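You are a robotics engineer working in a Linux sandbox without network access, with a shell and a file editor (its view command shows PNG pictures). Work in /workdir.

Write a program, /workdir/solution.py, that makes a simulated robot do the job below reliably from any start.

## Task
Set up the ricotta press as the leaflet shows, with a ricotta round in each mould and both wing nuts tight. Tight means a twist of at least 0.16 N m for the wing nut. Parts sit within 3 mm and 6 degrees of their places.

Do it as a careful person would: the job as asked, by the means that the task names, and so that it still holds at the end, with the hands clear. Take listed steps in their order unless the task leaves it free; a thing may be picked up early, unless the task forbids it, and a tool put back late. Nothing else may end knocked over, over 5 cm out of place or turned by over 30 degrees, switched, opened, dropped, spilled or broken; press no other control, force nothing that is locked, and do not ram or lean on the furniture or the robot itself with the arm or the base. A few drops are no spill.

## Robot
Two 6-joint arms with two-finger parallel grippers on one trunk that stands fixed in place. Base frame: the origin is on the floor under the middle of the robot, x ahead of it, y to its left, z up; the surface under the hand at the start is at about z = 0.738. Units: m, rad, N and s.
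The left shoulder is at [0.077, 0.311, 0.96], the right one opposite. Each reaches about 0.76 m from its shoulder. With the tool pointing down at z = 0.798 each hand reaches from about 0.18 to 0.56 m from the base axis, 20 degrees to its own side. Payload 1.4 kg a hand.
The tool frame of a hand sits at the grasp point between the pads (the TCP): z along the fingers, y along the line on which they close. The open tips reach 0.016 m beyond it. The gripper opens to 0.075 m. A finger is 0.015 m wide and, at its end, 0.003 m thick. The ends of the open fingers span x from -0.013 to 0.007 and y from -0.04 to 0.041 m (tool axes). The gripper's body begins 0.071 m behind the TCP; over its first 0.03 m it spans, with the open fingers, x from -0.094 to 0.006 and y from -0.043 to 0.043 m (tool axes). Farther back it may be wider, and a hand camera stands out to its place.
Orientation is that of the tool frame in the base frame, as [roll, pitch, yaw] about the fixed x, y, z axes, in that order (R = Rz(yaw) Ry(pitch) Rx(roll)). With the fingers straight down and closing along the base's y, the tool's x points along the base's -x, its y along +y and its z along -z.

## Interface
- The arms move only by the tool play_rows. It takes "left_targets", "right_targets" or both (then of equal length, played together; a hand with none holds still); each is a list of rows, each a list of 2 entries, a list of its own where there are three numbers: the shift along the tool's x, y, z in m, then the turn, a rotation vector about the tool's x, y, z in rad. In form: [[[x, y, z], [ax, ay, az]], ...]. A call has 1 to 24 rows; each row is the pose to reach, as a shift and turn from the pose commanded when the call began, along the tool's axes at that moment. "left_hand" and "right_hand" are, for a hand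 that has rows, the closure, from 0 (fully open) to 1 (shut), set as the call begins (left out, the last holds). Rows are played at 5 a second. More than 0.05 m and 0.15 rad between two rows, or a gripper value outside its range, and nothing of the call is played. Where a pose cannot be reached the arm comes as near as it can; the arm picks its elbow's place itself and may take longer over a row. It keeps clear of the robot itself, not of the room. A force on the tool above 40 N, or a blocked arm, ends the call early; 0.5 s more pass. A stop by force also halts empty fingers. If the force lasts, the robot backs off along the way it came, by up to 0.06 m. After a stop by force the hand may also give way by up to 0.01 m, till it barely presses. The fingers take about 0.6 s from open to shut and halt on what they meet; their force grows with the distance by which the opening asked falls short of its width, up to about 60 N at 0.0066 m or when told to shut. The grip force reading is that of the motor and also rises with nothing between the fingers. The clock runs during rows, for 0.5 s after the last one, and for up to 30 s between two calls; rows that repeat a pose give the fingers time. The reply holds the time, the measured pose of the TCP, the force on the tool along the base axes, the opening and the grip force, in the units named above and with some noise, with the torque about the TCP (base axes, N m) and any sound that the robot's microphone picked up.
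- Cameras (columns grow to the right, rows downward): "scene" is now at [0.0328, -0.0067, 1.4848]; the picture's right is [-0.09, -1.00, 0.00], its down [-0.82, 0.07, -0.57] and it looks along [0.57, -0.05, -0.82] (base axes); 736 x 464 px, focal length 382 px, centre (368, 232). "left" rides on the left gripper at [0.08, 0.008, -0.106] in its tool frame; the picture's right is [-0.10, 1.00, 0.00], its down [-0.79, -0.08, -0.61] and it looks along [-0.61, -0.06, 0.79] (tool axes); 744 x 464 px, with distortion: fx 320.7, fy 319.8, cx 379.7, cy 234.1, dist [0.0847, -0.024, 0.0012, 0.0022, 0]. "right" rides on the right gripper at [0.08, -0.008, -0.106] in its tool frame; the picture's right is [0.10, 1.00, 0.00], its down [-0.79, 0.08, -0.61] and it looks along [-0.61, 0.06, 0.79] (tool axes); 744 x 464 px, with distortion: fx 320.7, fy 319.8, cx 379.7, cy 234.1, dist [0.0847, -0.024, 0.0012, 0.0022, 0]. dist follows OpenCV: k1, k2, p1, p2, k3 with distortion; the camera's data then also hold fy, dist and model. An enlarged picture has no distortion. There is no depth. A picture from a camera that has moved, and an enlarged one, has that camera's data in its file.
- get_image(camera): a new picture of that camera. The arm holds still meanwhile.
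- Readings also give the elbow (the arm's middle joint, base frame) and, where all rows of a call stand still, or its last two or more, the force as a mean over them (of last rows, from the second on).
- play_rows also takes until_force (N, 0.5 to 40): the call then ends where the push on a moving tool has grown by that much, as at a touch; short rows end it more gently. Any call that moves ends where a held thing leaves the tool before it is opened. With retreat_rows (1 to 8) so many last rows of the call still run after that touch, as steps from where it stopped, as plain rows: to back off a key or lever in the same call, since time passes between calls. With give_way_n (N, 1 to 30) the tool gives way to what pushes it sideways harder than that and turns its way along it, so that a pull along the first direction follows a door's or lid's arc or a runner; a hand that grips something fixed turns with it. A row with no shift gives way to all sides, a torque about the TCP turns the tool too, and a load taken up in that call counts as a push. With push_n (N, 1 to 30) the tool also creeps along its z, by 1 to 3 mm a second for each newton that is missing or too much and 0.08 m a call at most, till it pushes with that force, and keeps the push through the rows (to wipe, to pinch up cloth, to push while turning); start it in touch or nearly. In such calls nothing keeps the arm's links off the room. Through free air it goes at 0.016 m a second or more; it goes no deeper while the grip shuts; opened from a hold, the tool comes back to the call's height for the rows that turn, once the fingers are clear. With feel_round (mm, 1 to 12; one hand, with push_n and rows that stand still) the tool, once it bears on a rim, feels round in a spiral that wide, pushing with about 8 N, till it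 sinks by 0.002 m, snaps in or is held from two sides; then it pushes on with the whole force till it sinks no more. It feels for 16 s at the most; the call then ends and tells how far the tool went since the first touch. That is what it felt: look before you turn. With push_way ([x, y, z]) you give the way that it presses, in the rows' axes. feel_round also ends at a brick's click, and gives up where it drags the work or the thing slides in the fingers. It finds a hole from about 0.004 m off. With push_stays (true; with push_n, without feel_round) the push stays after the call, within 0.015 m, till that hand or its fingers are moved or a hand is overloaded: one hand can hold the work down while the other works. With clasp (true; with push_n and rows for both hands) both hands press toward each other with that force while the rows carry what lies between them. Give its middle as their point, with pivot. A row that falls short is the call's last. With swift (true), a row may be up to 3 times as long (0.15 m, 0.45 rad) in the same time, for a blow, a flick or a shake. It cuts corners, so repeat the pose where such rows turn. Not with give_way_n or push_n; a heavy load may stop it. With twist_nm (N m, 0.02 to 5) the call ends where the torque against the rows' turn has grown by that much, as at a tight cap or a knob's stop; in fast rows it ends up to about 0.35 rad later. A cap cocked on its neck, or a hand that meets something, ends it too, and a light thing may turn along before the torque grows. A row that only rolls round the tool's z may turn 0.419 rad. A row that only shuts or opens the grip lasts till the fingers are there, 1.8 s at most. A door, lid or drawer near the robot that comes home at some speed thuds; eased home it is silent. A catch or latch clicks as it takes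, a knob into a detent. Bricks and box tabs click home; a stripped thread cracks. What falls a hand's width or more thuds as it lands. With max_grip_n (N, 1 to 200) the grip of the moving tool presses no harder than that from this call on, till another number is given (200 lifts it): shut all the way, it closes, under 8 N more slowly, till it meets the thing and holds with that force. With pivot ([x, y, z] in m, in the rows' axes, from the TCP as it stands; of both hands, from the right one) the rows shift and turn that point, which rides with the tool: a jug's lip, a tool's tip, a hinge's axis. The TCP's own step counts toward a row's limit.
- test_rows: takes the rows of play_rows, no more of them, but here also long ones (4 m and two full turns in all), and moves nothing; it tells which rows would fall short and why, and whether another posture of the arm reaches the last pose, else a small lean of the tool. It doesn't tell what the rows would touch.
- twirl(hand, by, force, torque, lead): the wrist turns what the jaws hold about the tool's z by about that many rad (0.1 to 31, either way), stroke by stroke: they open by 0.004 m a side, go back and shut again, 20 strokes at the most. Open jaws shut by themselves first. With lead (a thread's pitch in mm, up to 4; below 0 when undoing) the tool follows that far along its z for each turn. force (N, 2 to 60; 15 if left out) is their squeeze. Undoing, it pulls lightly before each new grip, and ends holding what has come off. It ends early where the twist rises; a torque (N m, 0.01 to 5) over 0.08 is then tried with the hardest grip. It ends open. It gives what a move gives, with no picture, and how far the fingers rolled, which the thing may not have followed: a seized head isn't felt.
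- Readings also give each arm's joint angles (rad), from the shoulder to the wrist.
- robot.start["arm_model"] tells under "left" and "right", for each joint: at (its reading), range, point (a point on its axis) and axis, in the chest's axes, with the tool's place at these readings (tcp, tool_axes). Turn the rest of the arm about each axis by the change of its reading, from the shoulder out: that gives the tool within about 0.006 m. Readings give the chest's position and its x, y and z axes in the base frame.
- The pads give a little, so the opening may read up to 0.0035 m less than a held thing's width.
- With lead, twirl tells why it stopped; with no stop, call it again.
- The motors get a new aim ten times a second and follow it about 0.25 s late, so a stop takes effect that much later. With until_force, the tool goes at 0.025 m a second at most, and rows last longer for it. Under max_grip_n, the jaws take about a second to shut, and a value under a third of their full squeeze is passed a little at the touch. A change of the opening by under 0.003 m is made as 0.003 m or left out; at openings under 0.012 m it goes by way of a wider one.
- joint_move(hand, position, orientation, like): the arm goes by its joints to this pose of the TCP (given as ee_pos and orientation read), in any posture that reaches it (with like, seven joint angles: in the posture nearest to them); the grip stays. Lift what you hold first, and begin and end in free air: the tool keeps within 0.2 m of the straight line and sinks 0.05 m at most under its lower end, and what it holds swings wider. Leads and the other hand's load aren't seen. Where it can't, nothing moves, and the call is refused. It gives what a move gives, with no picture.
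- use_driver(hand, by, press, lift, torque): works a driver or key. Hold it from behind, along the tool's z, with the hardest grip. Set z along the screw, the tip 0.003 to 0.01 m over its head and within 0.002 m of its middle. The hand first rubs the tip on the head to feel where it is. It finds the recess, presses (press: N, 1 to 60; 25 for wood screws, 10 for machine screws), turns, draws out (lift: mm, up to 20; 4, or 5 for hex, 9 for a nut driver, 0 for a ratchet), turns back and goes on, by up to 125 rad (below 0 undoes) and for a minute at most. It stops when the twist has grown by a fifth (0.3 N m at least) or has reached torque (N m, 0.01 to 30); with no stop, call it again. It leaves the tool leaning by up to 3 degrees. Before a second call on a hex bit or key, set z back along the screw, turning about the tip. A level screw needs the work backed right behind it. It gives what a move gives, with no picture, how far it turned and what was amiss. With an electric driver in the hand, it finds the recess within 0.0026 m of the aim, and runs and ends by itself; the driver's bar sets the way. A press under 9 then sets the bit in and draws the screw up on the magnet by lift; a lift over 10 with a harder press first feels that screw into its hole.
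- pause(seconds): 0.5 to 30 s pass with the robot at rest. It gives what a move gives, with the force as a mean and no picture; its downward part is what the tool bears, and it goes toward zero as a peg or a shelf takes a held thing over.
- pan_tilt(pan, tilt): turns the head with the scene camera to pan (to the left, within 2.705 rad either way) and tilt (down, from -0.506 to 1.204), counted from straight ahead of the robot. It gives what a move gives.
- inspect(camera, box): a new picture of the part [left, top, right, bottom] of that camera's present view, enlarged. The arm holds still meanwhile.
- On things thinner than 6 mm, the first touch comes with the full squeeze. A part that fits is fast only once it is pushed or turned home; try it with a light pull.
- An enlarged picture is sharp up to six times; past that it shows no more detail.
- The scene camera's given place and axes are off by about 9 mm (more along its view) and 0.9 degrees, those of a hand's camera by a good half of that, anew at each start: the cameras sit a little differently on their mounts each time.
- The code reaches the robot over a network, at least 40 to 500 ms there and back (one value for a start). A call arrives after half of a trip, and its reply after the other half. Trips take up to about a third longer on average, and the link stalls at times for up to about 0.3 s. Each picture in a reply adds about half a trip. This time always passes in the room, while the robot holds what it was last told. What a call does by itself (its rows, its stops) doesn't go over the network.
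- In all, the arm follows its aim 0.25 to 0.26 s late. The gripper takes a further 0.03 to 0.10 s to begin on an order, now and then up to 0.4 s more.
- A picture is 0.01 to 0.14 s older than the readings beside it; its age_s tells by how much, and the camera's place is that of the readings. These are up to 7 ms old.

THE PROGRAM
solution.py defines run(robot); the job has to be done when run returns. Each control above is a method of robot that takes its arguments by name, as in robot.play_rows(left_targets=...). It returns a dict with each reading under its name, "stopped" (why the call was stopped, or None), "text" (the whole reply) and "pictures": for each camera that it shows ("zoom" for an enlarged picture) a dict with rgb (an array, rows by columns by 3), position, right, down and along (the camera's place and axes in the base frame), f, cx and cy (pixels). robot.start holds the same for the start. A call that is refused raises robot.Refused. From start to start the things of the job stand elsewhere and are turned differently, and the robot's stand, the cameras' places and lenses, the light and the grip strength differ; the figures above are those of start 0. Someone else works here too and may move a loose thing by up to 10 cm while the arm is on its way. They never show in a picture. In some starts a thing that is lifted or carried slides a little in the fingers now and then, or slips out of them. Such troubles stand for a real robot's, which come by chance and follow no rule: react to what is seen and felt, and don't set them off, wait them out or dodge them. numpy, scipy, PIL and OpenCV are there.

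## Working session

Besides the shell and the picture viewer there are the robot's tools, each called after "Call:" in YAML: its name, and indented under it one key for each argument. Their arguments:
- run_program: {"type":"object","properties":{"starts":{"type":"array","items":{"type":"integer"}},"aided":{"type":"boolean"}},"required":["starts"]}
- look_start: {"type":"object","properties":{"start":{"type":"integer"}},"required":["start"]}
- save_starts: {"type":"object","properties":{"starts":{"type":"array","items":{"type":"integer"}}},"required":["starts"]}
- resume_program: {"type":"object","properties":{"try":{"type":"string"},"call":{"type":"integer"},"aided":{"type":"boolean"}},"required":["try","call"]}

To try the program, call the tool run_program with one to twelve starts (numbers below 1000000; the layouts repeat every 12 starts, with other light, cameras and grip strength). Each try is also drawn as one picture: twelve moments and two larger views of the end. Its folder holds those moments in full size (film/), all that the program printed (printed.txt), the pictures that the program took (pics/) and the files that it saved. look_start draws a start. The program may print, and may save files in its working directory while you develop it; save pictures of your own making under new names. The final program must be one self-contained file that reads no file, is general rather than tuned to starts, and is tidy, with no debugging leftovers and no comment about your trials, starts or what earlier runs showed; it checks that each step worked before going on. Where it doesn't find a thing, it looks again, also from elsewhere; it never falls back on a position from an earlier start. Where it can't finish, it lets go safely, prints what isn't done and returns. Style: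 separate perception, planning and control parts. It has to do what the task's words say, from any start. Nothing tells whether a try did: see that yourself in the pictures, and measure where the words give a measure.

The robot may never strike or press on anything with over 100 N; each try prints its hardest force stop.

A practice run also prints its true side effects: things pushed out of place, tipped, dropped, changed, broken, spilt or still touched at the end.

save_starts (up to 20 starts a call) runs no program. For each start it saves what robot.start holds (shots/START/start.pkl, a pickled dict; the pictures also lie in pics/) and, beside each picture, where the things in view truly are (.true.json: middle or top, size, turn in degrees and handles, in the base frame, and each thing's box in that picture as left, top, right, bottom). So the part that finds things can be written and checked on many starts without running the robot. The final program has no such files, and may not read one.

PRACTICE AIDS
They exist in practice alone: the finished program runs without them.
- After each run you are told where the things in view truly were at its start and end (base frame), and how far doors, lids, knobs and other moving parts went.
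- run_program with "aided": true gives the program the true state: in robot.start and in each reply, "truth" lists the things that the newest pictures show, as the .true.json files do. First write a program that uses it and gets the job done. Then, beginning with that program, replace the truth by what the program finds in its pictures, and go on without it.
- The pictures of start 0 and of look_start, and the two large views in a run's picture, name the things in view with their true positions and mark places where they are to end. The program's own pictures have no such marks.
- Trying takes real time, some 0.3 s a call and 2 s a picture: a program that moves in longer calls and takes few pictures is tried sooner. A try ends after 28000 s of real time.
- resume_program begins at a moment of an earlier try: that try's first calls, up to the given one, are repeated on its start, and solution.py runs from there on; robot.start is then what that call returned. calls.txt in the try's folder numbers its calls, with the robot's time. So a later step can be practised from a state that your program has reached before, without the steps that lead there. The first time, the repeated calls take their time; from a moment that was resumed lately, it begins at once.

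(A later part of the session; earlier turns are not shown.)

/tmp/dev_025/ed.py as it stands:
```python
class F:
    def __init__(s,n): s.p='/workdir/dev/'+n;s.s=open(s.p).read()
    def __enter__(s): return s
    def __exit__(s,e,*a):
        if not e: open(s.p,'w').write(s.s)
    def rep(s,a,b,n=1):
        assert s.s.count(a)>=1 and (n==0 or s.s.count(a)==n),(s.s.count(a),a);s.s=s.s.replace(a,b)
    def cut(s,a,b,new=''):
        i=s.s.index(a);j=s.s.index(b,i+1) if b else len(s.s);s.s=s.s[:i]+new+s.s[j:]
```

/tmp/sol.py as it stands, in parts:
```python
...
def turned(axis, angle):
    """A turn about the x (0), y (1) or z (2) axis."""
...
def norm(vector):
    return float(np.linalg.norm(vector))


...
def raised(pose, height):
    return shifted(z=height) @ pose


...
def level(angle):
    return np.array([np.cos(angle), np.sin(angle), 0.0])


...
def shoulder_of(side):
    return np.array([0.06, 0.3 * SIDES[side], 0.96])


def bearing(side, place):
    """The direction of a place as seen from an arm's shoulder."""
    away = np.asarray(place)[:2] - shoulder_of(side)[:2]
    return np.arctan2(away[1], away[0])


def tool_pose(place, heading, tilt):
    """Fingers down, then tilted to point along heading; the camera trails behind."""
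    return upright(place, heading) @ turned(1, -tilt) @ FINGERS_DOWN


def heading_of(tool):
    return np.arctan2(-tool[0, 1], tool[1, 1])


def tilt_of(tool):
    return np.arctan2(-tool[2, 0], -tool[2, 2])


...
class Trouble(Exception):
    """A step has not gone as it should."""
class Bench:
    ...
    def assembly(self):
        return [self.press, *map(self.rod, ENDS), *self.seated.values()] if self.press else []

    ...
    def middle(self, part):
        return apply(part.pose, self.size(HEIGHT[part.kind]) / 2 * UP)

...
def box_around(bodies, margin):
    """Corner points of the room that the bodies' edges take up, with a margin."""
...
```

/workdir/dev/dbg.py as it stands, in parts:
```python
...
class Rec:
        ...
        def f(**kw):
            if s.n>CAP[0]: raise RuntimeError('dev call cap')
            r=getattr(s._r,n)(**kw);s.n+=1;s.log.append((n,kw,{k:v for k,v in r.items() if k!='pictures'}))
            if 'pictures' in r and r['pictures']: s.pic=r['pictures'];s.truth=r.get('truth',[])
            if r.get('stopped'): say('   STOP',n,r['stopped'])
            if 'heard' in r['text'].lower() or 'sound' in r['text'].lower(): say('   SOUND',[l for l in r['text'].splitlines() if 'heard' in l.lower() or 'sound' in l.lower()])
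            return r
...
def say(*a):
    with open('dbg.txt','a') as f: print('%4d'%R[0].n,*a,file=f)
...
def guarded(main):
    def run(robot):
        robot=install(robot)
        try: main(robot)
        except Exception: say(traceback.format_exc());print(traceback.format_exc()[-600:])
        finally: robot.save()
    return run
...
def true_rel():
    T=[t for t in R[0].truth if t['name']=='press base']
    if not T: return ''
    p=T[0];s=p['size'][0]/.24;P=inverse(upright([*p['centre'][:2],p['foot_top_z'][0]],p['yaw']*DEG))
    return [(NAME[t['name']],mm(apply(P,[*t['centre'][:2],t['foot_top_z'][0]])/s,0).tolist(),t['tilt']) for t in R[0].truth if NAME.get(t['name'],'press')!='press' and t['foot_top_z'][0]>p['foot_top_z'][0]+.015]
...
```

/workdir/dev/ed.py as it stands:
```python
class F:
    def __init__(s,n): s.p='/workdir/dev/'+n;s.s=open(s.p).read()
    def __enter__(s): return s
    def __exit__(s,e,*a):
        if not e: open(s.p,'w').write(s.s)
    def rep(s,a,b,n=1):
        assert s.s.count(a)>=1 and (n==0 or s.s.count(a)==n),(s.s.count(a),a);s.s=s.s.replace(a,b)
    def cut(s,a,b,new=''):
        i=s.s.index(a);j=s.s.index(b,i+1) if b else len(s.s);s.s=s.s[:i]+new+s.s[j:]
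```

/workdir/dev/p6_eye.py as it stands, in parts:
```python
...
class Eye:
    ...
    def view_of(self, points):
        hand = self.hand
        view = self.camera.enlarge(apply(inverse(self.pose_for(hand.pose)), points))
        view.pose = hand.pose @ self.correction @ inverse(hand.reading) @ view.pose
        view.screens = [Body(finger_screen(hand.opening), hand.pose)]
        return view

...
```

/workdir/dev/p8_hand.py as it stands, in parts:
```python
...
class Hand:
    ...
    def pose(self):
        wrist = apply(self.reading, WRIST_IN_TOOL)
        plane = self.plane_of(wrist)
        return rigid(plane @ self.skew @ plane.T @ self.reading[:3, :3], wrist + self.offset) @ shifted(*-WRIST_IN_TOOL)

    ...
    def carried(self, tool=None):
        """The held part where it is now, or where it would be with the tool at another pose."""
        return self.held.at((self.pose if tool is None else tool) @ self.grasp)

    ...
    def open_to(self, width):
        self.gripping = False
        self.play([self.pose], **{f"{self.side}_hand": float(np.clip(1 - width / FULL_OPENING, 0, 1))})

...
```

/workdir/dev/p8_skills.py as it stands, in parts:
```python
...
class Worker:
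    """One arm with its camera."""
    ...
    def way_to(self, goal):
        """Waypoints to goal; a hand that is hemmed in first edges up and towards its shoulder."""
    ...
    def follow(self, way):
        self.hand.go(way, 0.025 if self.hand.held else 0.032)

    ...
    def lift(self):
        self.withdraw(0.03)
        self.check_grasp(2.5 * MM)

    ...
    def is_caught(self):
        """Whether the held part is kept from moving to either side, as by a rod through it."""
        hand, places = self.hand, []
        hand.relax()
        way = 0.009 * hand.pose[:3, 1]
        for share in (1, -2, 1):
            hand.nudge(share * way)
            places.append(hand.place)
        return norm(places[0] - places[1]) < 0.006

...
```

```bash
cd /workdir; for d in runs/026_*; do awk '/install nut/{n=1} />> screw/{n=0} n&&/sink foot/{for(i=1;i<=NF;i++) if($i=="z/s") printf "%s ",$(i+1)} n&&/>> release/{printf "| "}' $d/dbg.txt; echo; done; for k in mould follower bar spacer; do echo $k $(for d in runs/026_*; do awk -v k=$k '/>> install/{n=($4==k)} n&&/sink foot/{c++} n&&/>> release/{printf "%d ",c;c=0}' $d/dbg.txt; done); done; grep -h " judge [a-z]" runs/026_*/dbg.txt | awk '{print $3,$4}' | sort | uniq -c;  grep -h "fit pinpoint  *rod" runs/026_*/dbg.txt | awk '{print $7}' | sort | tr '\n' ' '
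```

```text
169.4 169.5 | 169.0 168.9 | 
168.1 168.1 | 168.9 169.0 | 
168.8 168.7 | 169.0 169.0 | 
168.9 168.9 | 170.3 170.4 | 
178.6 167.9 | 166.8 166.9 | 
174.0 168.4 | 175.1 168.5 | 
170.8 170.7 | 168.8 168.9 | 
169.8 169.8 174.9 170.0 169.8 | 168.5 168.5 | 
168.4 168.5 | 167.8 167.5 | 
169.1 169.2 | 168.2 168.1 | 
169.1 169.1 | 168.6 168.6 | 
176.0 168.3 168.8 168.5 167.3 167.2 167.4 | 168.3 168.3 | 
mould 1 1 1 1 1 1 1 1 1 2 1 4 1 2 1 1 1 1 1 1 1 1 2 1
follower 2 2 3 1 1 1 1 1 1 1 2 1 1 1 2 1 1 1 3 1 1 1 1 1
bar 5 3 5 1 1 2 1 1 1 1 5 1
spacer 2 1 1 1 4 1 1 1 2 1 1 1 2 1 1 1 1 1 1 1 1 1 2 1
     12 bar seated
     24 follower seated
     24 mould seated
     24 nut seated
     24 round seated
     24 spacer seated
0.38 0.39 0.40 0.40 0.40 0.41 0.41 0.42 0.42 0.42 0.43 0.45 0.45 0.46 0.46 0.47 0.47 0.48 0.48 0.48 0.48 0.49 0.49 0.49 0.49 0.50 0.50 0.51 0.51 0.51 0.51 0.52 0.52 0.53 0.55 0.55 0.55 0.56 0.56 0.56 0.56 0.57 0.57 0.58 0.58 0.58 0.59 0.59 0.59 0.59 0.60 0.60 0.60 0.61 0.61 0.61 0.62 0.62 0.63 0.63 0.64 0.64 0.65 0.65 0.67 
```

```bash
cd /workdir; sed -n 1,14p dev/falltest.py | cut -c1-200; sed -n 1,200p runs/018_start120/solution.py | head -40 | cut -c1-170
```

```text
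import sys;sys.path.insert(0,'/workdir/dev')
from dbg import *
import glob,time
from multiprocessing import Pool
cv2.setNumThreads(1)
class L:
    def __init__(s,M,tiles): s.M=[View(p) for p in M];s.tiles=tiles
    def call(s,n,camera,box):
        w=s.M[-1];k=w.size[0]/(box[2]-box[0]);f=w.focal*k;c=(w.centre-box[:2])*k
        for t in s.tiles:
            if abs(t.focal-f)<8 and norm(t.centre-c)<12: return {'pictures':{'zoom':dict(rgb=t.rgb,f=t.focal,cx=t.centre[0],cy=t.centre[1],position=w.eye,right=w.pose[:3,0],down=w.pose[:3,1],along=w.p
        im=np.zeros_like(w.rgb)
        for v in [w,*s.M[:-1]]:
            a=f/v.focal;A=np.array([[a,0,c[0]-a*v.centre[0]],[0,a,c[1]-a*v.centre[1]]])
import sys; sys.path.insert(0,'/workdir/dev')
from dbg import *
def run(robot): guarded(main)(robot)
def main(robot):
    job=Job(robot);job.start_up()
    if job.bring_press_near(): job.survey()
    b=job.bench;rng=np.random.default_rng(int(b.press.place[0]*1e6));data=[]
    def shots():
        out=[]
        for y in (0.36,0.,-0.36):
            v=job.surveyor.tile(np.array([0.49,y,b.table+TRAY_FLOOR]),0.24);out.append((v,R[0].truth))
        return out
    for kind in ('mould','round','spacer','nut','follower','mould','round','spacer','nut','follower','bar'):
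        try:
            parts=[p for p in b.loose if p.kind==kind];part=parts[0];w=job.workers[int(part.place[1]<0)];h=w.hand
            worth,heading,tilt=max((job.planner.taking(h,part,t)[0]-.3*t,job.planner.taking(h,part,t)[1],t) for t in np.arange(0,46,5)*DEG)
            job.clear_for(w)
            try: width=w.take(part,Grasp(heading,tilt,1))
            finally:
                if part in b.loose: b.loose.remove(part)
            if b.scale_doubt>.01: job.rescale(width/(WIDTH[kind]*MM),h)
            w.lift()
            place=b.press.place+[0,SIDES[h.side]*.06,.21 if h.side=='right' else .12]
            goal=holding(h.grasp,place+[-.0,0,0.09*(h.side=='left')],bearing(h.side,place))
            poses=poses_along([h.pose,*job.planner.route(h,goal)],.025,.14,eased=True)
            k=int(len(poses)*rng.uniform(.15,.55));h.play(poses[:k+1],hold=0)
            h.play([displaced(h.pose,difference(p,poses[k])) for p in poses[k+1:k+4]],**{h.side+'_hand':0.});h.held=None;h.gripping=False
            w.break_off()
        except Trouble as t:
            say('T',t);w.hand.held=None;w.break_off()
        if kind in('follower','bar'):
            for x in job.workers: x.break_off()
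            s=shots();seen={}
            for v,T in s:
                for t in T:
                    if NAME.get(t['name'],'press')!='press' and t['tilt']>10: seen[tuple(np.round(t['centre'],2))]=t
            zooms=[(job.surveyor.tile(np.array(t['centre'])-[0,0,.025],.04),t) for t in seen.values()]
            data.append(dict(bench=pickle.dumps(b),tiles=s,zooms=zooms));pickle.dump(data,open('drops.pkl','wb'))
    say([(NAME[t['name']],t['centre'],t['tilt']) for t in {tuple(t['centre']):t for v,T in s for t in T}.values() if t['name'] in NAME])
```

```bash
cd /workdir; for d in runs/018_*; do tail -1 $d/dbg.txt; done | grep -o "('[a-z]*', \[[^]]*\], [0-9]*)" | awk -F"[',)]" '{gsub(/ /,"",$(NF-1)); a[$2]=a[$2]" "$(NF-1)} END{for(k in a) print k,a[k]}'
cat > dev/stub_drop.py <<'E'
import sys; sys.path.insert(0,'/workdir/dev')
from dbg import *
def run(robot): guarded(main)(robot)
SETS=[['mould','spacer'],['round','nut'],['follower','spacer'],['spacer','nut','bar']]
def main(robot):
    n=int(os.getcwd().split('start')[-1]);todo=list(SETS[n%4]);rng=np.random.default_rng(n);lift=Worker.lift;core.ATTEMPTS=14
    def drop(s):
        lift(s);h=s.hand;k=h.held.kind
        if k in todo:
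            todo.remove(k);p=h.carried();mid=s.bench.middle(p)
            if k!='bar':
                a=np.clip(rng.uniform(45,70)*DEG,0,55*DEG-tilt_of(h.pose)) if tilt_of(h.pose)<18*DEG else -rng.uniform(45,55)*DEG
                b=bearing(h.side,mid);d=norm((mid-shoulder_of(h.side))[:2])
                goal=tool_pose(h.place+(.01 if a>0 else .075)*UP-(a<0)*max(d-.38,0)*level(b),heading_of(h.pose),tilt_of(h.pose)+a)
                s.follow(s.way_to(goal))
            else: h.go([raised(h.pose,.03)@turned(2,.3)@turned(0,.3)])
            say('INJECT',k);h.open_to(FULL_OPENING);raise Trouble('injected drop of the '+k)
    Worker.lift=drop;Job.tighten=lambda s,e: None
    job=Job(robot);job.run()
    job.surveyor.view_of(box_around(job.bench.assembly(),.02));say('END',job.twists,true_rel())
E
cp dev/stub_drop.py solution.py; cd dev; python3 - <<'E'
from ed import F
with F('p8_skills.py') as f:
    f.rep("way = 0.009 * hand.pose[:3, 1]","way = 0.008 * hand.pose[:3, 1]")
    f.rep("places[1]) < 0.006","places[1]) < 0.0085")
E
```

```text
spacer  0 90 0 0 0 90 0 90 90 0 90 0
press  0 0 0 0 0 0
nut  0 0 0 90 0 0 0 90 0 59 90 0
round  90 0 0 0 0 90 0 0 0 0 90 0
mould  90 0 0 90 0 0 90 90 0 90 0 0
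follower  0 0 26 0 114 109 0 0 0 94 0 0
bar  0 158 180 5 2 172
```

Call:
run_program:
  starts: [168,169,170,173,174,175,176,179]
  aided: true

```text
start 168: the program ran to its end; ended at 1009 s after 781 calls; force stops 0; side effects: rp mould on the floor; rp base is still touched; picture: runs/027_start168/film.png
truly, at the start (base frame, m): press base middle [0.494, -0.077, 0.819], turned 61.0 degrees; cheese mould middle [0.64, 0.278, 0.77], turned -85.0 degrees; ricotta round middle [0.544, 0.269, 0.762], turned -85.0 degrees; wooden follower middle [0.448, 0.26, 0.765], turned -85.0 degrees; rod spacer middle [0.513, -0.392, 0.751], turned -99.0 degrees; cheese mould middle [0.648, 0.193, 0.77], turned -85.0 degrees; ricotta round middle [0.552, 0.184, 0.762], turned -85.0 degrees; wooden follower middle [0.455, 0.175, 0.765], turned -85.0 degrees; rod spacer middle [0.576, -0.402, 0.751], turned -99.0 degrees; pressing bar middle [0.489, -0.322, 0.75], turned -9.0 degrees; wing nut middle [0.445, -0.381, 0.752], turned -99.0 degrees; wing nut middle [0.381, -0.372, 0.752], turned -99.0 degrees; press bar tray middle [0.483, -0.357, 0.744], turned -99.0 degrees
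truly, at the end (base frame, m): press base middle [0.226, -0.059, 0.778], turned 87.0 degrees; cheese mould middle [-0.47, 1.673, 0.025], turned -74.0 degrees; ricotta round middle [0.544, 0.269, 0.762], turned -85.0 degrees; wooden follower middle [0.461, 0.259, 0.765], turned -87.0 degrees; rod spacer middle [0.513, -0.392, 0.751], turned -99.0 degrees; cheese mould middle [0.648, 0.193, 0.77], turned -85.0 degrees; ricotta round middle [0.552, 0.184, 0.762], turned -85.0 degrees; wooden follower middle [0.455, 0.175, 0.765], turned -85.0 degrees; rod spacer middle [0.576, -0.402, 0.751], turned -99.0 degrees; pressing bar middle [0.489, -0.322, 0.75], turned -9.0 degrees; wing nut middle [0.445, -0.381, 0.752], turned -99.0 degrees; wing nut middle [0.381, -0.372, 0.752], turned -99.0 degrees; press bar tray middle [0.483, -0.357, 0.744], turned -99.0 degrees
Trouble: injected drop of the mould.
Trouble: the fingers did not close on the mould.
Trouble: the fingers did not close on the mould.
Trouble: the fingers did not close on the mould.
Trouble: the mould is not where it was.
Trouble: the fingers did not close on the mould.
Trouble: the press is not where it was.
Trouble: the press is not where it was.
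Trouble: the press is not where it was.
Trouble: the press is not where it was.
Trouble: the press is not where it was.
Trouble: the press is not where it was.
Trouble: the press is not where it was.
Trouble: the press is not where it was.
Not done: 2 x mould not in place, 2 x round not in place, 2 x follower not in place, 1 x bar not in place, 2 x spacer not in place, 2 x nut not in place, 2 x nut not tight.

start 169: the program ran to its end; ended at 1400 s after 712 calls; force stops 0; side effects: none; picture: runs/027_start169/film.png
truly, at the start (base frame, m): press base middle [0.501, 0.029, 0.833], turned -78.0 degrees; cheese mould middle [0.606, 0.34, 0.777], turned -90.0 degrees; ricotta round middle [0.507, 0.34, 0.768], turned -90.0 degrees; wooden follower middle [0.407, 0.34, 0.772], turned -90.0 degrees; rod spacer middle [0.499, -0.28, 0.755], turned -106.0 degrees; cheese mould middle [0.606, 0.248, 0.777], turned -90.0 degrees; ricotta round middle [0.507, 0.247, 0.768], turned -90.0 degrees; wooden follower middle [0.408, 0.247, 0.772], turned -90.0 degrees; rod spacer middle [0.563, -0.299, 0.755], turned -106.0 degrees; pressing bar middle [0.482, -0.21, 0.753], turned -16.0 degrees; wing nut middle [0.43, -0.261, 0.757], turned -106.0 degrees; wing nut middle [0.366, -0.242, 0.757], turned -106.0 degrees; press bar tray middle [0.472, -0.243, 0.747], turned -106.0 degrees; curd tray middle [0.507, 0.294, 0.747], turned -90.0 degrees
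truly, at the end (base frame, m): press base middle [0.35, 0.004, 0.833], turned -92.0 degrees; cheese mould middle [0.355, -0.038, 0.8], turned -152.0 degrees; ricotta round middle [0.36, 0.047, 0.796], turned -129.0 degrees; wooden follower middle [0.36, 0.045, 0.845], turned -128.0 degrees; rod spacer middle [0.354, -0.101, 0.899], turned -67.0 degrees; cheese mould middle [0.359, 0.045, 0.8], turned -39.0 degrees; wooden follower middle [0.355, -0.038, 0.845], turned -169.0 degrees; rod spacer middle [0.36, 0.109, 0.899], turned -4.0 degrees; pressing bar middle [0.357, 0.005, 0.88], turned 88.0 degrees; wing nut middle [0.354, -0.101, 0.93], turned 134.0 degrees; wing nut middle [0.361, 0.109, 0.93], turned -97.0 degrees; press bar tray middle [0.471, -0.242, 0.747], turned -106.0 degrees; curd tray middle [0.507, 0.294, 0.747], turned -90.0 degrees
Trouble: there is no free way for the left arm.
Trouble: injected drop of the round.
Trouble: injected drop of the nut.
Not done: 2 x nut not tight.

start 170: the program ran to its end; ended at 1704 s after 1281 calls; force stops 0; side effects: rp follower on the floor; picture: runs/027_start170/film.png
truly, at the start (base frame, m): press base middle [0.535, -0.015, 0.839], turned 149.0 degrees; cheese mould middle [0.667, 0.278, 0.782], turned -110.0 degrees; ricotta round middle [0.573, 0.313, 0.773], turned -110.0 degrees; wooden follower middle [0.479, 0.348, 0.776], turned -110.0 degrees; rod spacer middle [0.558, -0.307, 0.76], turned -86.0 degrees; cheese mould middle [0.637, 0.197, 0.782], turned -110.0 degrees; ricotta round middle [0.543, 0.232, 0.773], turned -110.0 degrees; wooden follower middle [0.449, 0.267, 0.776], turned -110.0 degrees; rod spacer middle [0.622, -0.302, 0.76], turned -86.0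 degrees; pressing bar middle [0.518, -0.242, 0.758], turned 4.0 degrees; wing nut middle [0.488, -0.311, 0.761], turned -86.0 degrees; wing nut middle [0.424, -0.316, 0.761], turned -86.0 degrees; press bar tray middle [0.521, -0.278, 0.752], turned -86.0 degrees; curd tray middle [0.558, 0.273, 0.752], turned -110.0 degrees
truly, at the end (base frame, m): press base middle [0.409, -0.02, 0.839], turned 88.0 degrees; cheese mould middle [0.4, -0.062, 0.805], turned -134.0 degrees; ricotta round middle [0.4, -0.062, 0.801], turned 179.0 degrees; wooden follower middle [0.255, 0.402, 0.025], turned -66.0 degrees; rod spacer middle [0.558, -0.307, 0.76], turned -86.0 degrees; cheese mould middle [0.403, 0.023, 0.805], turned -47.0 degrees; wooden follower middle [0.402, 0.024, 0.851], turned -154.0 degrees; rod spacer middle [0.622, -0.302, 0.76], turned -86.0 degrees; pressing bar middle [0.518, -0.242, 0.758], turned 4.0 degrees; wing nut middle [0.488, -0.311, 0.761], turned -86.0 degrees; wing nut middle [0.424, -0.316, 0.761], turned -86.0 degrees
Trouble: injected drop of the follower.
Trouble: no follower is to be seen.
Trouble: no follower is to be seen.
Trouble: no follower is to be seen.
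Trouble: no follower is to be seen.
Trouble: no follower is to be seen.
Trouble: no follower is to be seen.
Trouble: no follower is to be seen.
Trouble: no follower is to be seen.
Trouble: no follower is to be seen.
Trouble: no follower is to be seen.
Trouble: no follower is to be seen.
Trouble: no follower is to be seen.
Trouble: no follower is to be seen.
Not done: 1 x follower not in place, 1 x bar not in place, 2 x spacer not in place, 2 x nut not in place, 2 x nut not tight.

start 173: the program ran to its end; ended at 2019 s after 1285 calls; force stops 0; side effects: none; picture: runs/027_start173/film.png
truly, at the start (base frame, m): press base middle [0.471, 0.001, 0.816], turned 20.0 degrees; cheese mould middle [0.628, 0.295, 0.765], turned -90.0 degrees; ricotta round middle [0.536, 0.295, 0.757], turned -90.0 degrees; wooden follower middle [0.445, 0.294, 0.76], turned -90.0 degrees; rod spacer middle [0.502, -0.299, 0.746], turned -90.0 degrees; cheese mould middle [0.628, 0.196, 0.765], turned -90.0 degrees; ricotta round middle [0.536, 0.196, 0.757], turned -90.0 degrees; wooden follower middle [0.445, 0.196, 0.76], turned -90.0 degrees; rod spacer middle [0.567, -0.298, 0.746], turned -90.0 degrees; pressing bar middle [0.466, -0.237, 0.744], turned 0.0 degrees; wing nut middle [0.432, -0.299, 0.747], turned -90.0 degrees; wing nut middle [0.367, -0.299, 0.747], turned -90.0 degrees; press bar tray middle [0.467, -0.27, 0.738], turned -90.0 degrees; curd tray middle [0.536, 0.245, 0.738], turned -90.0 degrees
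truly, at the end (base frame, m): press base middle [0.4, 0.003, 0.816], turned 90.0 degrees; cheese mould middle [0.393, 0.042, 0.786], turned -40.0 degrees; wooden follower middle [0.394, 0.042, 0.827], turned -138.0 degrees; rod spacer middle [0.394, -0.092, 0.876], turned -59.0 degrees; cheese mould middle [0.394, -0.035, 0.786], turned -139.0 degrees; ricotta round middle [0.395, 0.041, 0.782], turned -173.0 degrees; wooden follower middle [0.394, -0.035, 0.827], turned -165.0 degrees; rod spacer middle [0.393, 0.099, 0.876], turned -38.0 degrees; pressing bar middle [0.394, 0.004, 0.859], turned 90.0 degrees; wing nut middle [0.458, -0.137, 0.741], turned -6.0 degrees; wing nut middle [0.393, -0.093, 0.904], turned 30.0 degrees; press bar tray middle [0.467, -0.27, 0.738], turned -90.0 degrees
Trouble: injected drop of the round.
Trouble: the fingers did not close on the round.
Trouble: the round is not where it was.
Trouble: injected drop of the nut.
Trouble: no nut is to be seen.
Trouble: no nut is to be seen.
Trouble: no nut is to be seen.
Trouble: a nut lies where it cannot be gripped.
Trouble: no nut is to be seen.
Trouble: no nut is to be seen.
Trouble: no nut is to be seen.
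Trouble: no nut is to be seen.
Trouble: a nut lies where it cannot be gripped.
Trouble: a nut lies where it cannot be gripped.
Not done: 1 x nut not in place, 2 x nut not tight.

start 174: the program ran to its end; ended at 1491 s after 913 calls; force stops 0; side effects: none; picture: runs/027_start174/film.png
truly, at the start (base frame, m): press base middle [0.493, -0.075, 0.827], turned -102.0 degrees; cheese mould middle [0.623, 0.221, 0.771], turned -94.0 degrees; ricotta round middle [0.528, 0.228, 0.763], turned -94.0 degrees; wooden follower middle [0.433, 0.234, 0.766], turned -94.0 degrees; rod spacer middle [0.505, -0.389, 0.75], turned -92.0 degrees; cheese mould middle [0.616, 0.129, 0.771], turned -94.0 degrees; ricotta round middle [0.521, 0.135, 0.763], turned -94.0 degrees; wooden follower middle [0.426, 0.142, 0.766], turned -94.0 degrees; rod spacer middle [0.569, -0.391, 0.75], turned -92.0 degrees; pressing bar middle [0.473, -0.326, 0.748], turned -2.0 degrees; wing nut middle [0.436, -0.386, 0.751], turned -92.0 degrees; wing nut middle [0.372, -0.384, 0.751], turned -92.0 degrees; press bar tray middle [0.472, -0.359, 0.742], turned -92.0 degrees
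truly, at the end (base frame, m): press base middle [0.375, -0.062, 0.827], turned -94.0 degrees; cheese mould middle [0.386, -0.021, 0.794], turned -35.0 degrees; wooden follower middle [0.386, -0.021, 0.839], turned -129.0 degrees; rod spacer middle [0.376, -0.168, 0.893], turned -35.0 degrees; cheese mould middle [0.379, -0.104, 0.794], turned -147.0 degrees; ricotta round middle [0.378, -0.103, 0.79], turned -146.0 degrees; wooden follower middle [0.38, -0.104, 0.839], turned -130.0 degrees; rod spacer middle [0.389, 0.043, 0.893], turned -34.0 degrees; pressing bar middle [0.383, -0.063, 0.874], turned 86.0 degrees; wing nut middle [0.376, -0.167, 0.925], turned 39.0 degrees; wing nut middle [0.389, 0.042, 0.925], turned 46.0 degrees; press bar tray middle [0.471, -0.359, 0.742], turned -92.0 degrees
Trouble: the mould is not where it was.
Trouble: injected drop of the follower.
Trouble: injected drop of the spacer.
Not done: 2 x nut not tight.

start 175: the program ran to its end; ended at 1563 s after 841 calls; force stops 0; side effects: none; picture: runs/027_start175/film.png
truly, at the start (base frame, m): press base middle [0.447, -0.099, 0.825], turned 166.0 degrees; cheese mould middle [0.572, 0.218, 0.768], turned -92.0 degrees; ricotta round middle [0.477, 0.221, 0.76], turned -92.0 degrees; wooden follower middle [0.383, 0.225, 0.763], turned -92.0 degrees; rod spacer middle [0.456, -0.381, 0.747], turned -90.0 degrees; cheese mould middle [0.569, 0.13, 0.768], turned -92.0 degrees; ricotta round middle [0.474, 0.134, 0.76], turned -92.0 degrees; wooden follower middle [0.38, 0.137, 0.763], turned -92.0 degrees; rod spacer middle [0.523, -0.381, 0.747], turned -90.0 degrees; pressing bar middle [0.42, -0.313, 0.745], turned 0.0 degrees; wing nut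 middle [0.384, -0.381, 0.748], turned -90.0 degrees; wing nut middle [0.317, -0.382, 0.748], turned -90.0 degrees; press bar tray middle [0.42, -0.35, 0.739], turned -90.0 degrees; curd tray middle [0.476, 0.177, 0.738], turned -92.0 degrees
truly, at the end (base frame, m): press base middle [0.34, -0.096, 0.825], turned 84.0 degrees; cheese mould middle [0.337, -0.052, 0.792], turned -160.0 degrees; ricotta round middle [0.329, -0.139, 0.787], turned 164.0 degrees; wooden follower middle [0.338, -0.053, 0.837], turned -130.0 degrees; rod spacer middle [0.344, 0.01, 0.891], turned -36.0 degrees; cheese mould middle [0.329, -0.138, 0.792], turned 162.0 degrees; ricotta round middle [0.338, -0.053, 0.787], turned -130.0 degrees; wooden follower middle [0.33, -0.137, 0.837], turned 163.0 degrees; rod spacer middle [0.322, -0.2, 0.891], turned -59.0 degrees; pressing bar middle [0.334, -0.094, 0.872], turned 84.0 degrees; wing nut middle [0.323, -0.2, 0.923], turned 21.0 degrees; wing nut middle [0.343, 0.01, 0.923], turned 45.0 degrees; press bar tray middle [0.426, -0.35, 0.739], turned -89.0 degrees
Trouble: the follower is not where it was.
Trouble: injected drop of the bar.
Trouble: injected drop of the spacer.
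Trouble: injected drop of the nut.
Not done: 2 x nut not tight.

start 176: the program ran to its end; ended at 2506 s after 1501 calls; force stops 0; side effects: rp curd is still touched; picture: runs/027_start176/film.png
truly, at the start (base frame, m): press base middle [0.488, -0.076, 0.839], turned 92.0 degrees; cheese mould middle [0.612, 0.244, 0.782], turned -95.0 degrees; ricotta round middle [0.521, 0.251, 0.774], turned -95.0 degrees; wooden follower middle [0.429, 0.259, 0.777], turned -95.0 degrees; rod spacer middle [0.484, -0.383, 0.762], turned -86.0 degrees; cheese mould middle [0.605, 0.147, 0.782], turned -95.0 degrees; ricotta round middle [0.513, 0.154, 0.774], turned -95.0 degrees; wooden follower middle [0.421, 0.161, 0.777], turned -95.0 degrees; rod spacer middle [0.549, -0.378, 0.762], turned -86.0 degrees; pressing bar middle [0.445, -0.324, 0.76], turned 4.0 degrees; wing nut middle [0.414, -0.388, 0.763], turned -86.0 degrees; wing nut middle [0.349, -0.392, 0.763], turned -86.0 degrees; press bar tray middle [0.447, -0.357, 0.753], turned -86.0 degrees; curd tray middle [0.517, 0.203, 0.753], turned -95.0 degrees
truly, at the end (base frame, m): press base middle [0.383, -0.055, 0.839], turned 80.0 degrees; cheese mould middle [0.368, -0.095, 0.806], turned -71.0 degrees; wooden follower middle [0.476, 0.278, 0.777], turned -58.0 degrees; rod spacer middle [0.484, -0.383, 0.762], turned -86.0 degrees; cheese mould middle [0.383, -0.013, 0.806], turned -49.0 degrees; ricotta round middle [0.365, -0.093, 0.861], turned -163.0 degrees; wooden follower middle [0.424, 0.149, 0.777], turned -90.0 degrees; rod spacer middle [0.549, -0.378, 0.762], turned -86.0 degrees; pressing bar middle [0.445, -0.324, 0.76], turned 4.0 degrees; wing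 nut middle [0.414, -0.388, 0.763], turned -86.0 degrees; wing nut middle [0.349, -0.392, 0.763], turned -86.0 degrees; press bar tray middle [0.447, -0.357, 0.753], turned -86.0 degrees; curd tray middle [0.517, 0.203, 0.753], turned -95.0 degrees; leaflet middle [0.771, -0.072, 0.88], turned -93.0 degrees
Trouble: injected drop of the mould.
Trouble: the fingers did not close on the mould.
Trouble: the mould is not seen in the fingers.
Trouble: the mould is not seen in the fingers.
Trouble: there is no free way for the left arm.
Trouble: the mould is not seen in the fingers.
Trouble: the round does not go into its seat.
Trouble: the hand meets something on the way to the round's seat.
Trouble: the hand meets something on the way to the round's seat.
Trouble: the round does not go into its seat.
Trouble: the round does not go into its seat.
Trouble: the round does not go into its seat.
Trouble: the round does not go into its seat.
^^^^^^^^^^^^
  File "/workdir/dev/p8_hand.py", line 125, in nudge
    self.play(poses_along([self.pose, goal], step, 0.1))
    ~~~~~~~~~^^^^^^^^^^^^^^^^^^^^^^^^^^^^^^^^^^^^^^^^^^^
  File "/workdir/dev/p8_hand.py", line 88, in play
    reply = self.link.call("play_rows", **{f"{self.side}_targets": rows}, **options)
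  File "/workdir/dev/p8_hand.py", line 12, in call
    reply = getattr(self.robot, control)(**arguments)
  File "/workdir/dev/dbg.py", line 10, in f
    if s.n>CAP[0]: raise RuntimeError('dev call cap')
                   ^^^^^^^^^^^^^^^^^^^^^^^^^^^^^^^^^^
RuntimeError: dev call cap

start 179: the program ran to its end; ended at 1620 s after 943 calls; force stops 0; side effects: none; picture: runs/027_start179/film.png
truly, at the start (base frame, m): press base middle [0.566, -0.177, 0.833], turned -102.0 degrees; cheese mould middle [0.608, 0.149, 0.775], turned -107.0 degrees; ricotta round middle [0.516, 0.177, 0.766], turned -107.0 degrees; wooden follower middle [0.424, 0.205, 0.769], turned -107.0 degrees; rod spacer middle [0.485, -0.447, 0.753], turned -94.0 degrees; cheese mould middle [0.583, 0.065, 0.775], turned -107.0 degrees; ricotta round middle [0.491, 0.093, 0.766], turned -107.0 degrees; wooden follower middle [0.399, 0.12, 0.769], turned -107.0 degrees; rod spacer middle [0.545, -0.452, 0.753], turned -94.0 degrees; pressing bar middle [0.458, -0.38, 0.751], turned -4.0 degrees; wing nut middle [0.42, -0.442, 0.754], turned -94.0 degrees; wing nut middle [0.36, -0.438, 0.754], turned -94.0 degrees; press bar tray middle [0.455, -0.415, 0.744], turned -94.0 degrees; curd tray middle [0.503, 0.135, 0.744], turned -107.0 degrees
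truly, at the end (base frame, m): press base middle [0.352, -0.099, 0.833], turned -93.0 degrees; cheese mould middle [0.358, -0.143, 0.799], turned -129.0 degrees; ricotta round middle [0.358, -0.141, 0.795], turned -162.0 degrees; wooden follower middle [0.364, -0.057, 0.845], turned -129.0 degrees; rod spacer middle [0.466, -0.5, 0.753], turned -58.0 degrees; cheese mould middle [0.363, -0.056, 0.799], turned -20.0 degrees; ricotta round middle [0.364, -0.057, 0.795], turned -128.0 degrees; wooden follower middle [0.358, -0.143, 0.845], turned -93.0 degrees; rod spacer middle [0.529, -0.44, 0.753], turned -74.0 degrees; pressing bar middle [0.36, -0.098, 0.881], turned 87.0 degrees; wing nut middle [0.41, -0.534, 0.754], turned -58.0 degrees; wing nut middle [0.358, -0.566, 0.754], turned -58.0 degrees; press bar tray middle [0.417, -0.494, 0.744], turned -58.0 degrees
Trouble: the follower is not where it was.
Trouble: injected drop of the bar.
Trouble: injected drop of the spacer.
Trouble: the fingers did not close on the spacer.
Trouble: the fingers did not close on the spacer.
Trouble: the fingers did not close on the spacer.
Trouble: the fingers did not close on the spacer.
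Trouble: the fingers did not close on the spacer.
Trouble: the fingers did not close on the spacer.
Trouble: the fingers did not close on the spacer.
Trouble: the fingers did not close on the spacer.
Trouble: the fingers did not close on the spacer.
Trouble: the fingers did not close on the spacer.
Trouble: the fingers did not close on the spacer.
Not done: 2 x spacer not in place, 2 x nut not in place, 2 x nut not tight.
```

```bash
cd /workdir; cat > /tmp/S <<'E'
#!/bin/sh
awk -v a=$2 -v b=$3 '$1>=a && $1<=b' /workdir/runs/$1/dbg.txt | grep -v "fit \|settle\|swing\|truth\|calibrate\|>> work\|>> install\|>> take\|>> approach\|  press \[" | sed 's/np.float64//g;s/  */ /g;s/\[ /[/g' | cut -c1-${4:-130}
E
chmod +x /tmp/S; /tmp/S 027_start168 25 330
```

```text
 30 parts ['m', 'm', 'r', 'r', 'b', 'f', 'f', 's', 's', 'n', 'n'] 2 137
 30 >> haul -1
 41 close_in [0.2 0.4 1.5] strain [-0.4 0.3 -4.8]
 43 rod right p [431.8 -129.7 852.8] ori [0.4 -10. 24.7] strain [-0.5 -1.1 -5. ] [-0.5 0.6 -0.3] F [-2.7 -0.2 0.4] M [0. -0.05 0.0
 58 bears right p [393.2 -104.8 853.7] ori [-1.5 -4.9 29.6] strain [1.6 2.1 -13.9] [-0.2 -0.5 -0.1] F [1.6 0.4 7.5] M [0.35 0.25 0
 61 hauled right [480. -50.] -> [458. -34.] 47
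 63 >> haul 1
 74 close_in [-1. -0.3 1.3] strain [0.4 -0.3 -2.6]
 76 rod left p [508.5 33.5 851.2] ori [0. -24.8 -30.8] strain [0.6 0.5 -2.8] [0.1 -0. -0.2] F [0. 0.2 1.2] M [-0.2 0.08 0.03] op 7
 93 bears left p [387.9 95.4 850.1] ori [1.8 -25.1 -28.8] strain [-2.5 -5.5 -12. ] [0.5 -0.1 -1.4] F [1.1 3.9 4.5] M [-0.67 0.53 -
 96 hauled left [458. -38.] -> [394. -0.] 91
 114 parts ['m', 'm', 'r', 'r', 'b', 'f', 'f', 's', 's', 'n', 'n'] 2 141
 114 choose left [629. 292. 744.] lean 0 end 1 [-15. 45.]
 124 close_in [-2.5 0.1 -0.7] strain [-1.6 -2. -2. ]
 126 took mould width 53.9 expected 51.2 true [(54.0)] grasp [24.3 0. 30.6 -17.7 -133.7 6.8]
 129 INJECT mould
 130 SOUND ['heard: thud']
 130 TROUBLE injected drop of the mould ['work', 'install', 'fetch', 'drop']
 131 SOUND ['heard: thud']
 157 parts ['m', 'r', 'r', 'b', 'f', 'f', 's', 's', 'n', 'n'] 2 153
 157 >> hunt mould
 157 >> review mould -1
 164 judge mould askew [-51.8 9.4 0.4] 1 true []
 164 hunted mould [(array([668., 220., 706.]), 0), (array([404., -46., 703.]), 1)] [('mould', [-0.47, 1.673, 0.025], -74.0, 90), (
 164 choose right [404. -46. 703.] lean 1 end 1 [43. 1.]
 173 close_in [-2.5 -2.2 -8.3] strain [-8. -7.3 -23.6]
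 175 TROUBLE the fingers did not close on the mould ['work', 'install', 'fetch', 'take']
 200 parts ['m', 'r', 'r', 'b', 'f', 'f', 's', 's', 'n', 'n'] 2 146
 200 >> haul 1
 211 close_in [0. -0.5 0.2] strain [-0.9 -2.4 -8.4]
 213 rod right p [494.6 8.2 823. ] ori [0.1 -20.1 35.6] strain [-1.4 -2.3 -9. ] [-0.6 0.9 -0. ] F [-1.4 -1.2 -0.3] M [0.04 0.11 0.
 228 bears right p [431.1 71.2 824. ] ori [-0.4 -16.6 45.3] strain [0.7 1.2 -12.9] [-0.3 -0.4 -0. ] F [3.4 1.8 3.2] M [0.16 0.41 0
 231 hauled right [442. -62.] -> [412. -14.] 77
 234 >> haul 1
 245 close_in [0.8 -0.2 1.6] strain [-0.2 2.4 -6.7]
 247 rod left p [432.9 76.1 821.1] ori [0.3 -9.9 -30.9] strain [-1. 1.9 -5.7] [0.2 0.6 -0.2] F [-1.7 0.5 1.5] M [-0.15 0.08 0.03] 
 262 bears left p [399.2 96.2 821.1] ori [0.5 -8.5 -30.4] strain [-0.4 -1. -11.7] [0. 0.3 -0.1] F [2.7 -1.2 6.3] M [-0.21 0.19 -0.
 265 hauled left [416. -18.] -> [399. -0.] 86
 287 parts ['m', 'r', 'r', 'b', 'f', 'f', 's', 's', 'n', 'n'] 2 158
 287 >> hunt mould
 287 >> review mould -1
 294 judge mould askew [-52.7 6.5 -2.7] 3 true []
 294 hunted mould [(array([668., 220., 706.]), 0), (array([387., -48., 700.]), 3)] [('mould', [-0.47, 1.673, 0.025], -74.0, 90), (
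 294 choose right [387. -48. 700.] lean 3 end 1 [40. 1.]
 303 close_in [-2. -1.6 -6.5] strain [-7.8 -6.6 -22.3]
 305 TROUBLE the fingers did not close on the mould ['work', 'install', 'fetch', 'take']
 330 parts ['m', 'r', 'r', 'b', 'f', 'f', 's', 's', 'n', 'n'] 2 154
 330 >> haul 1
```

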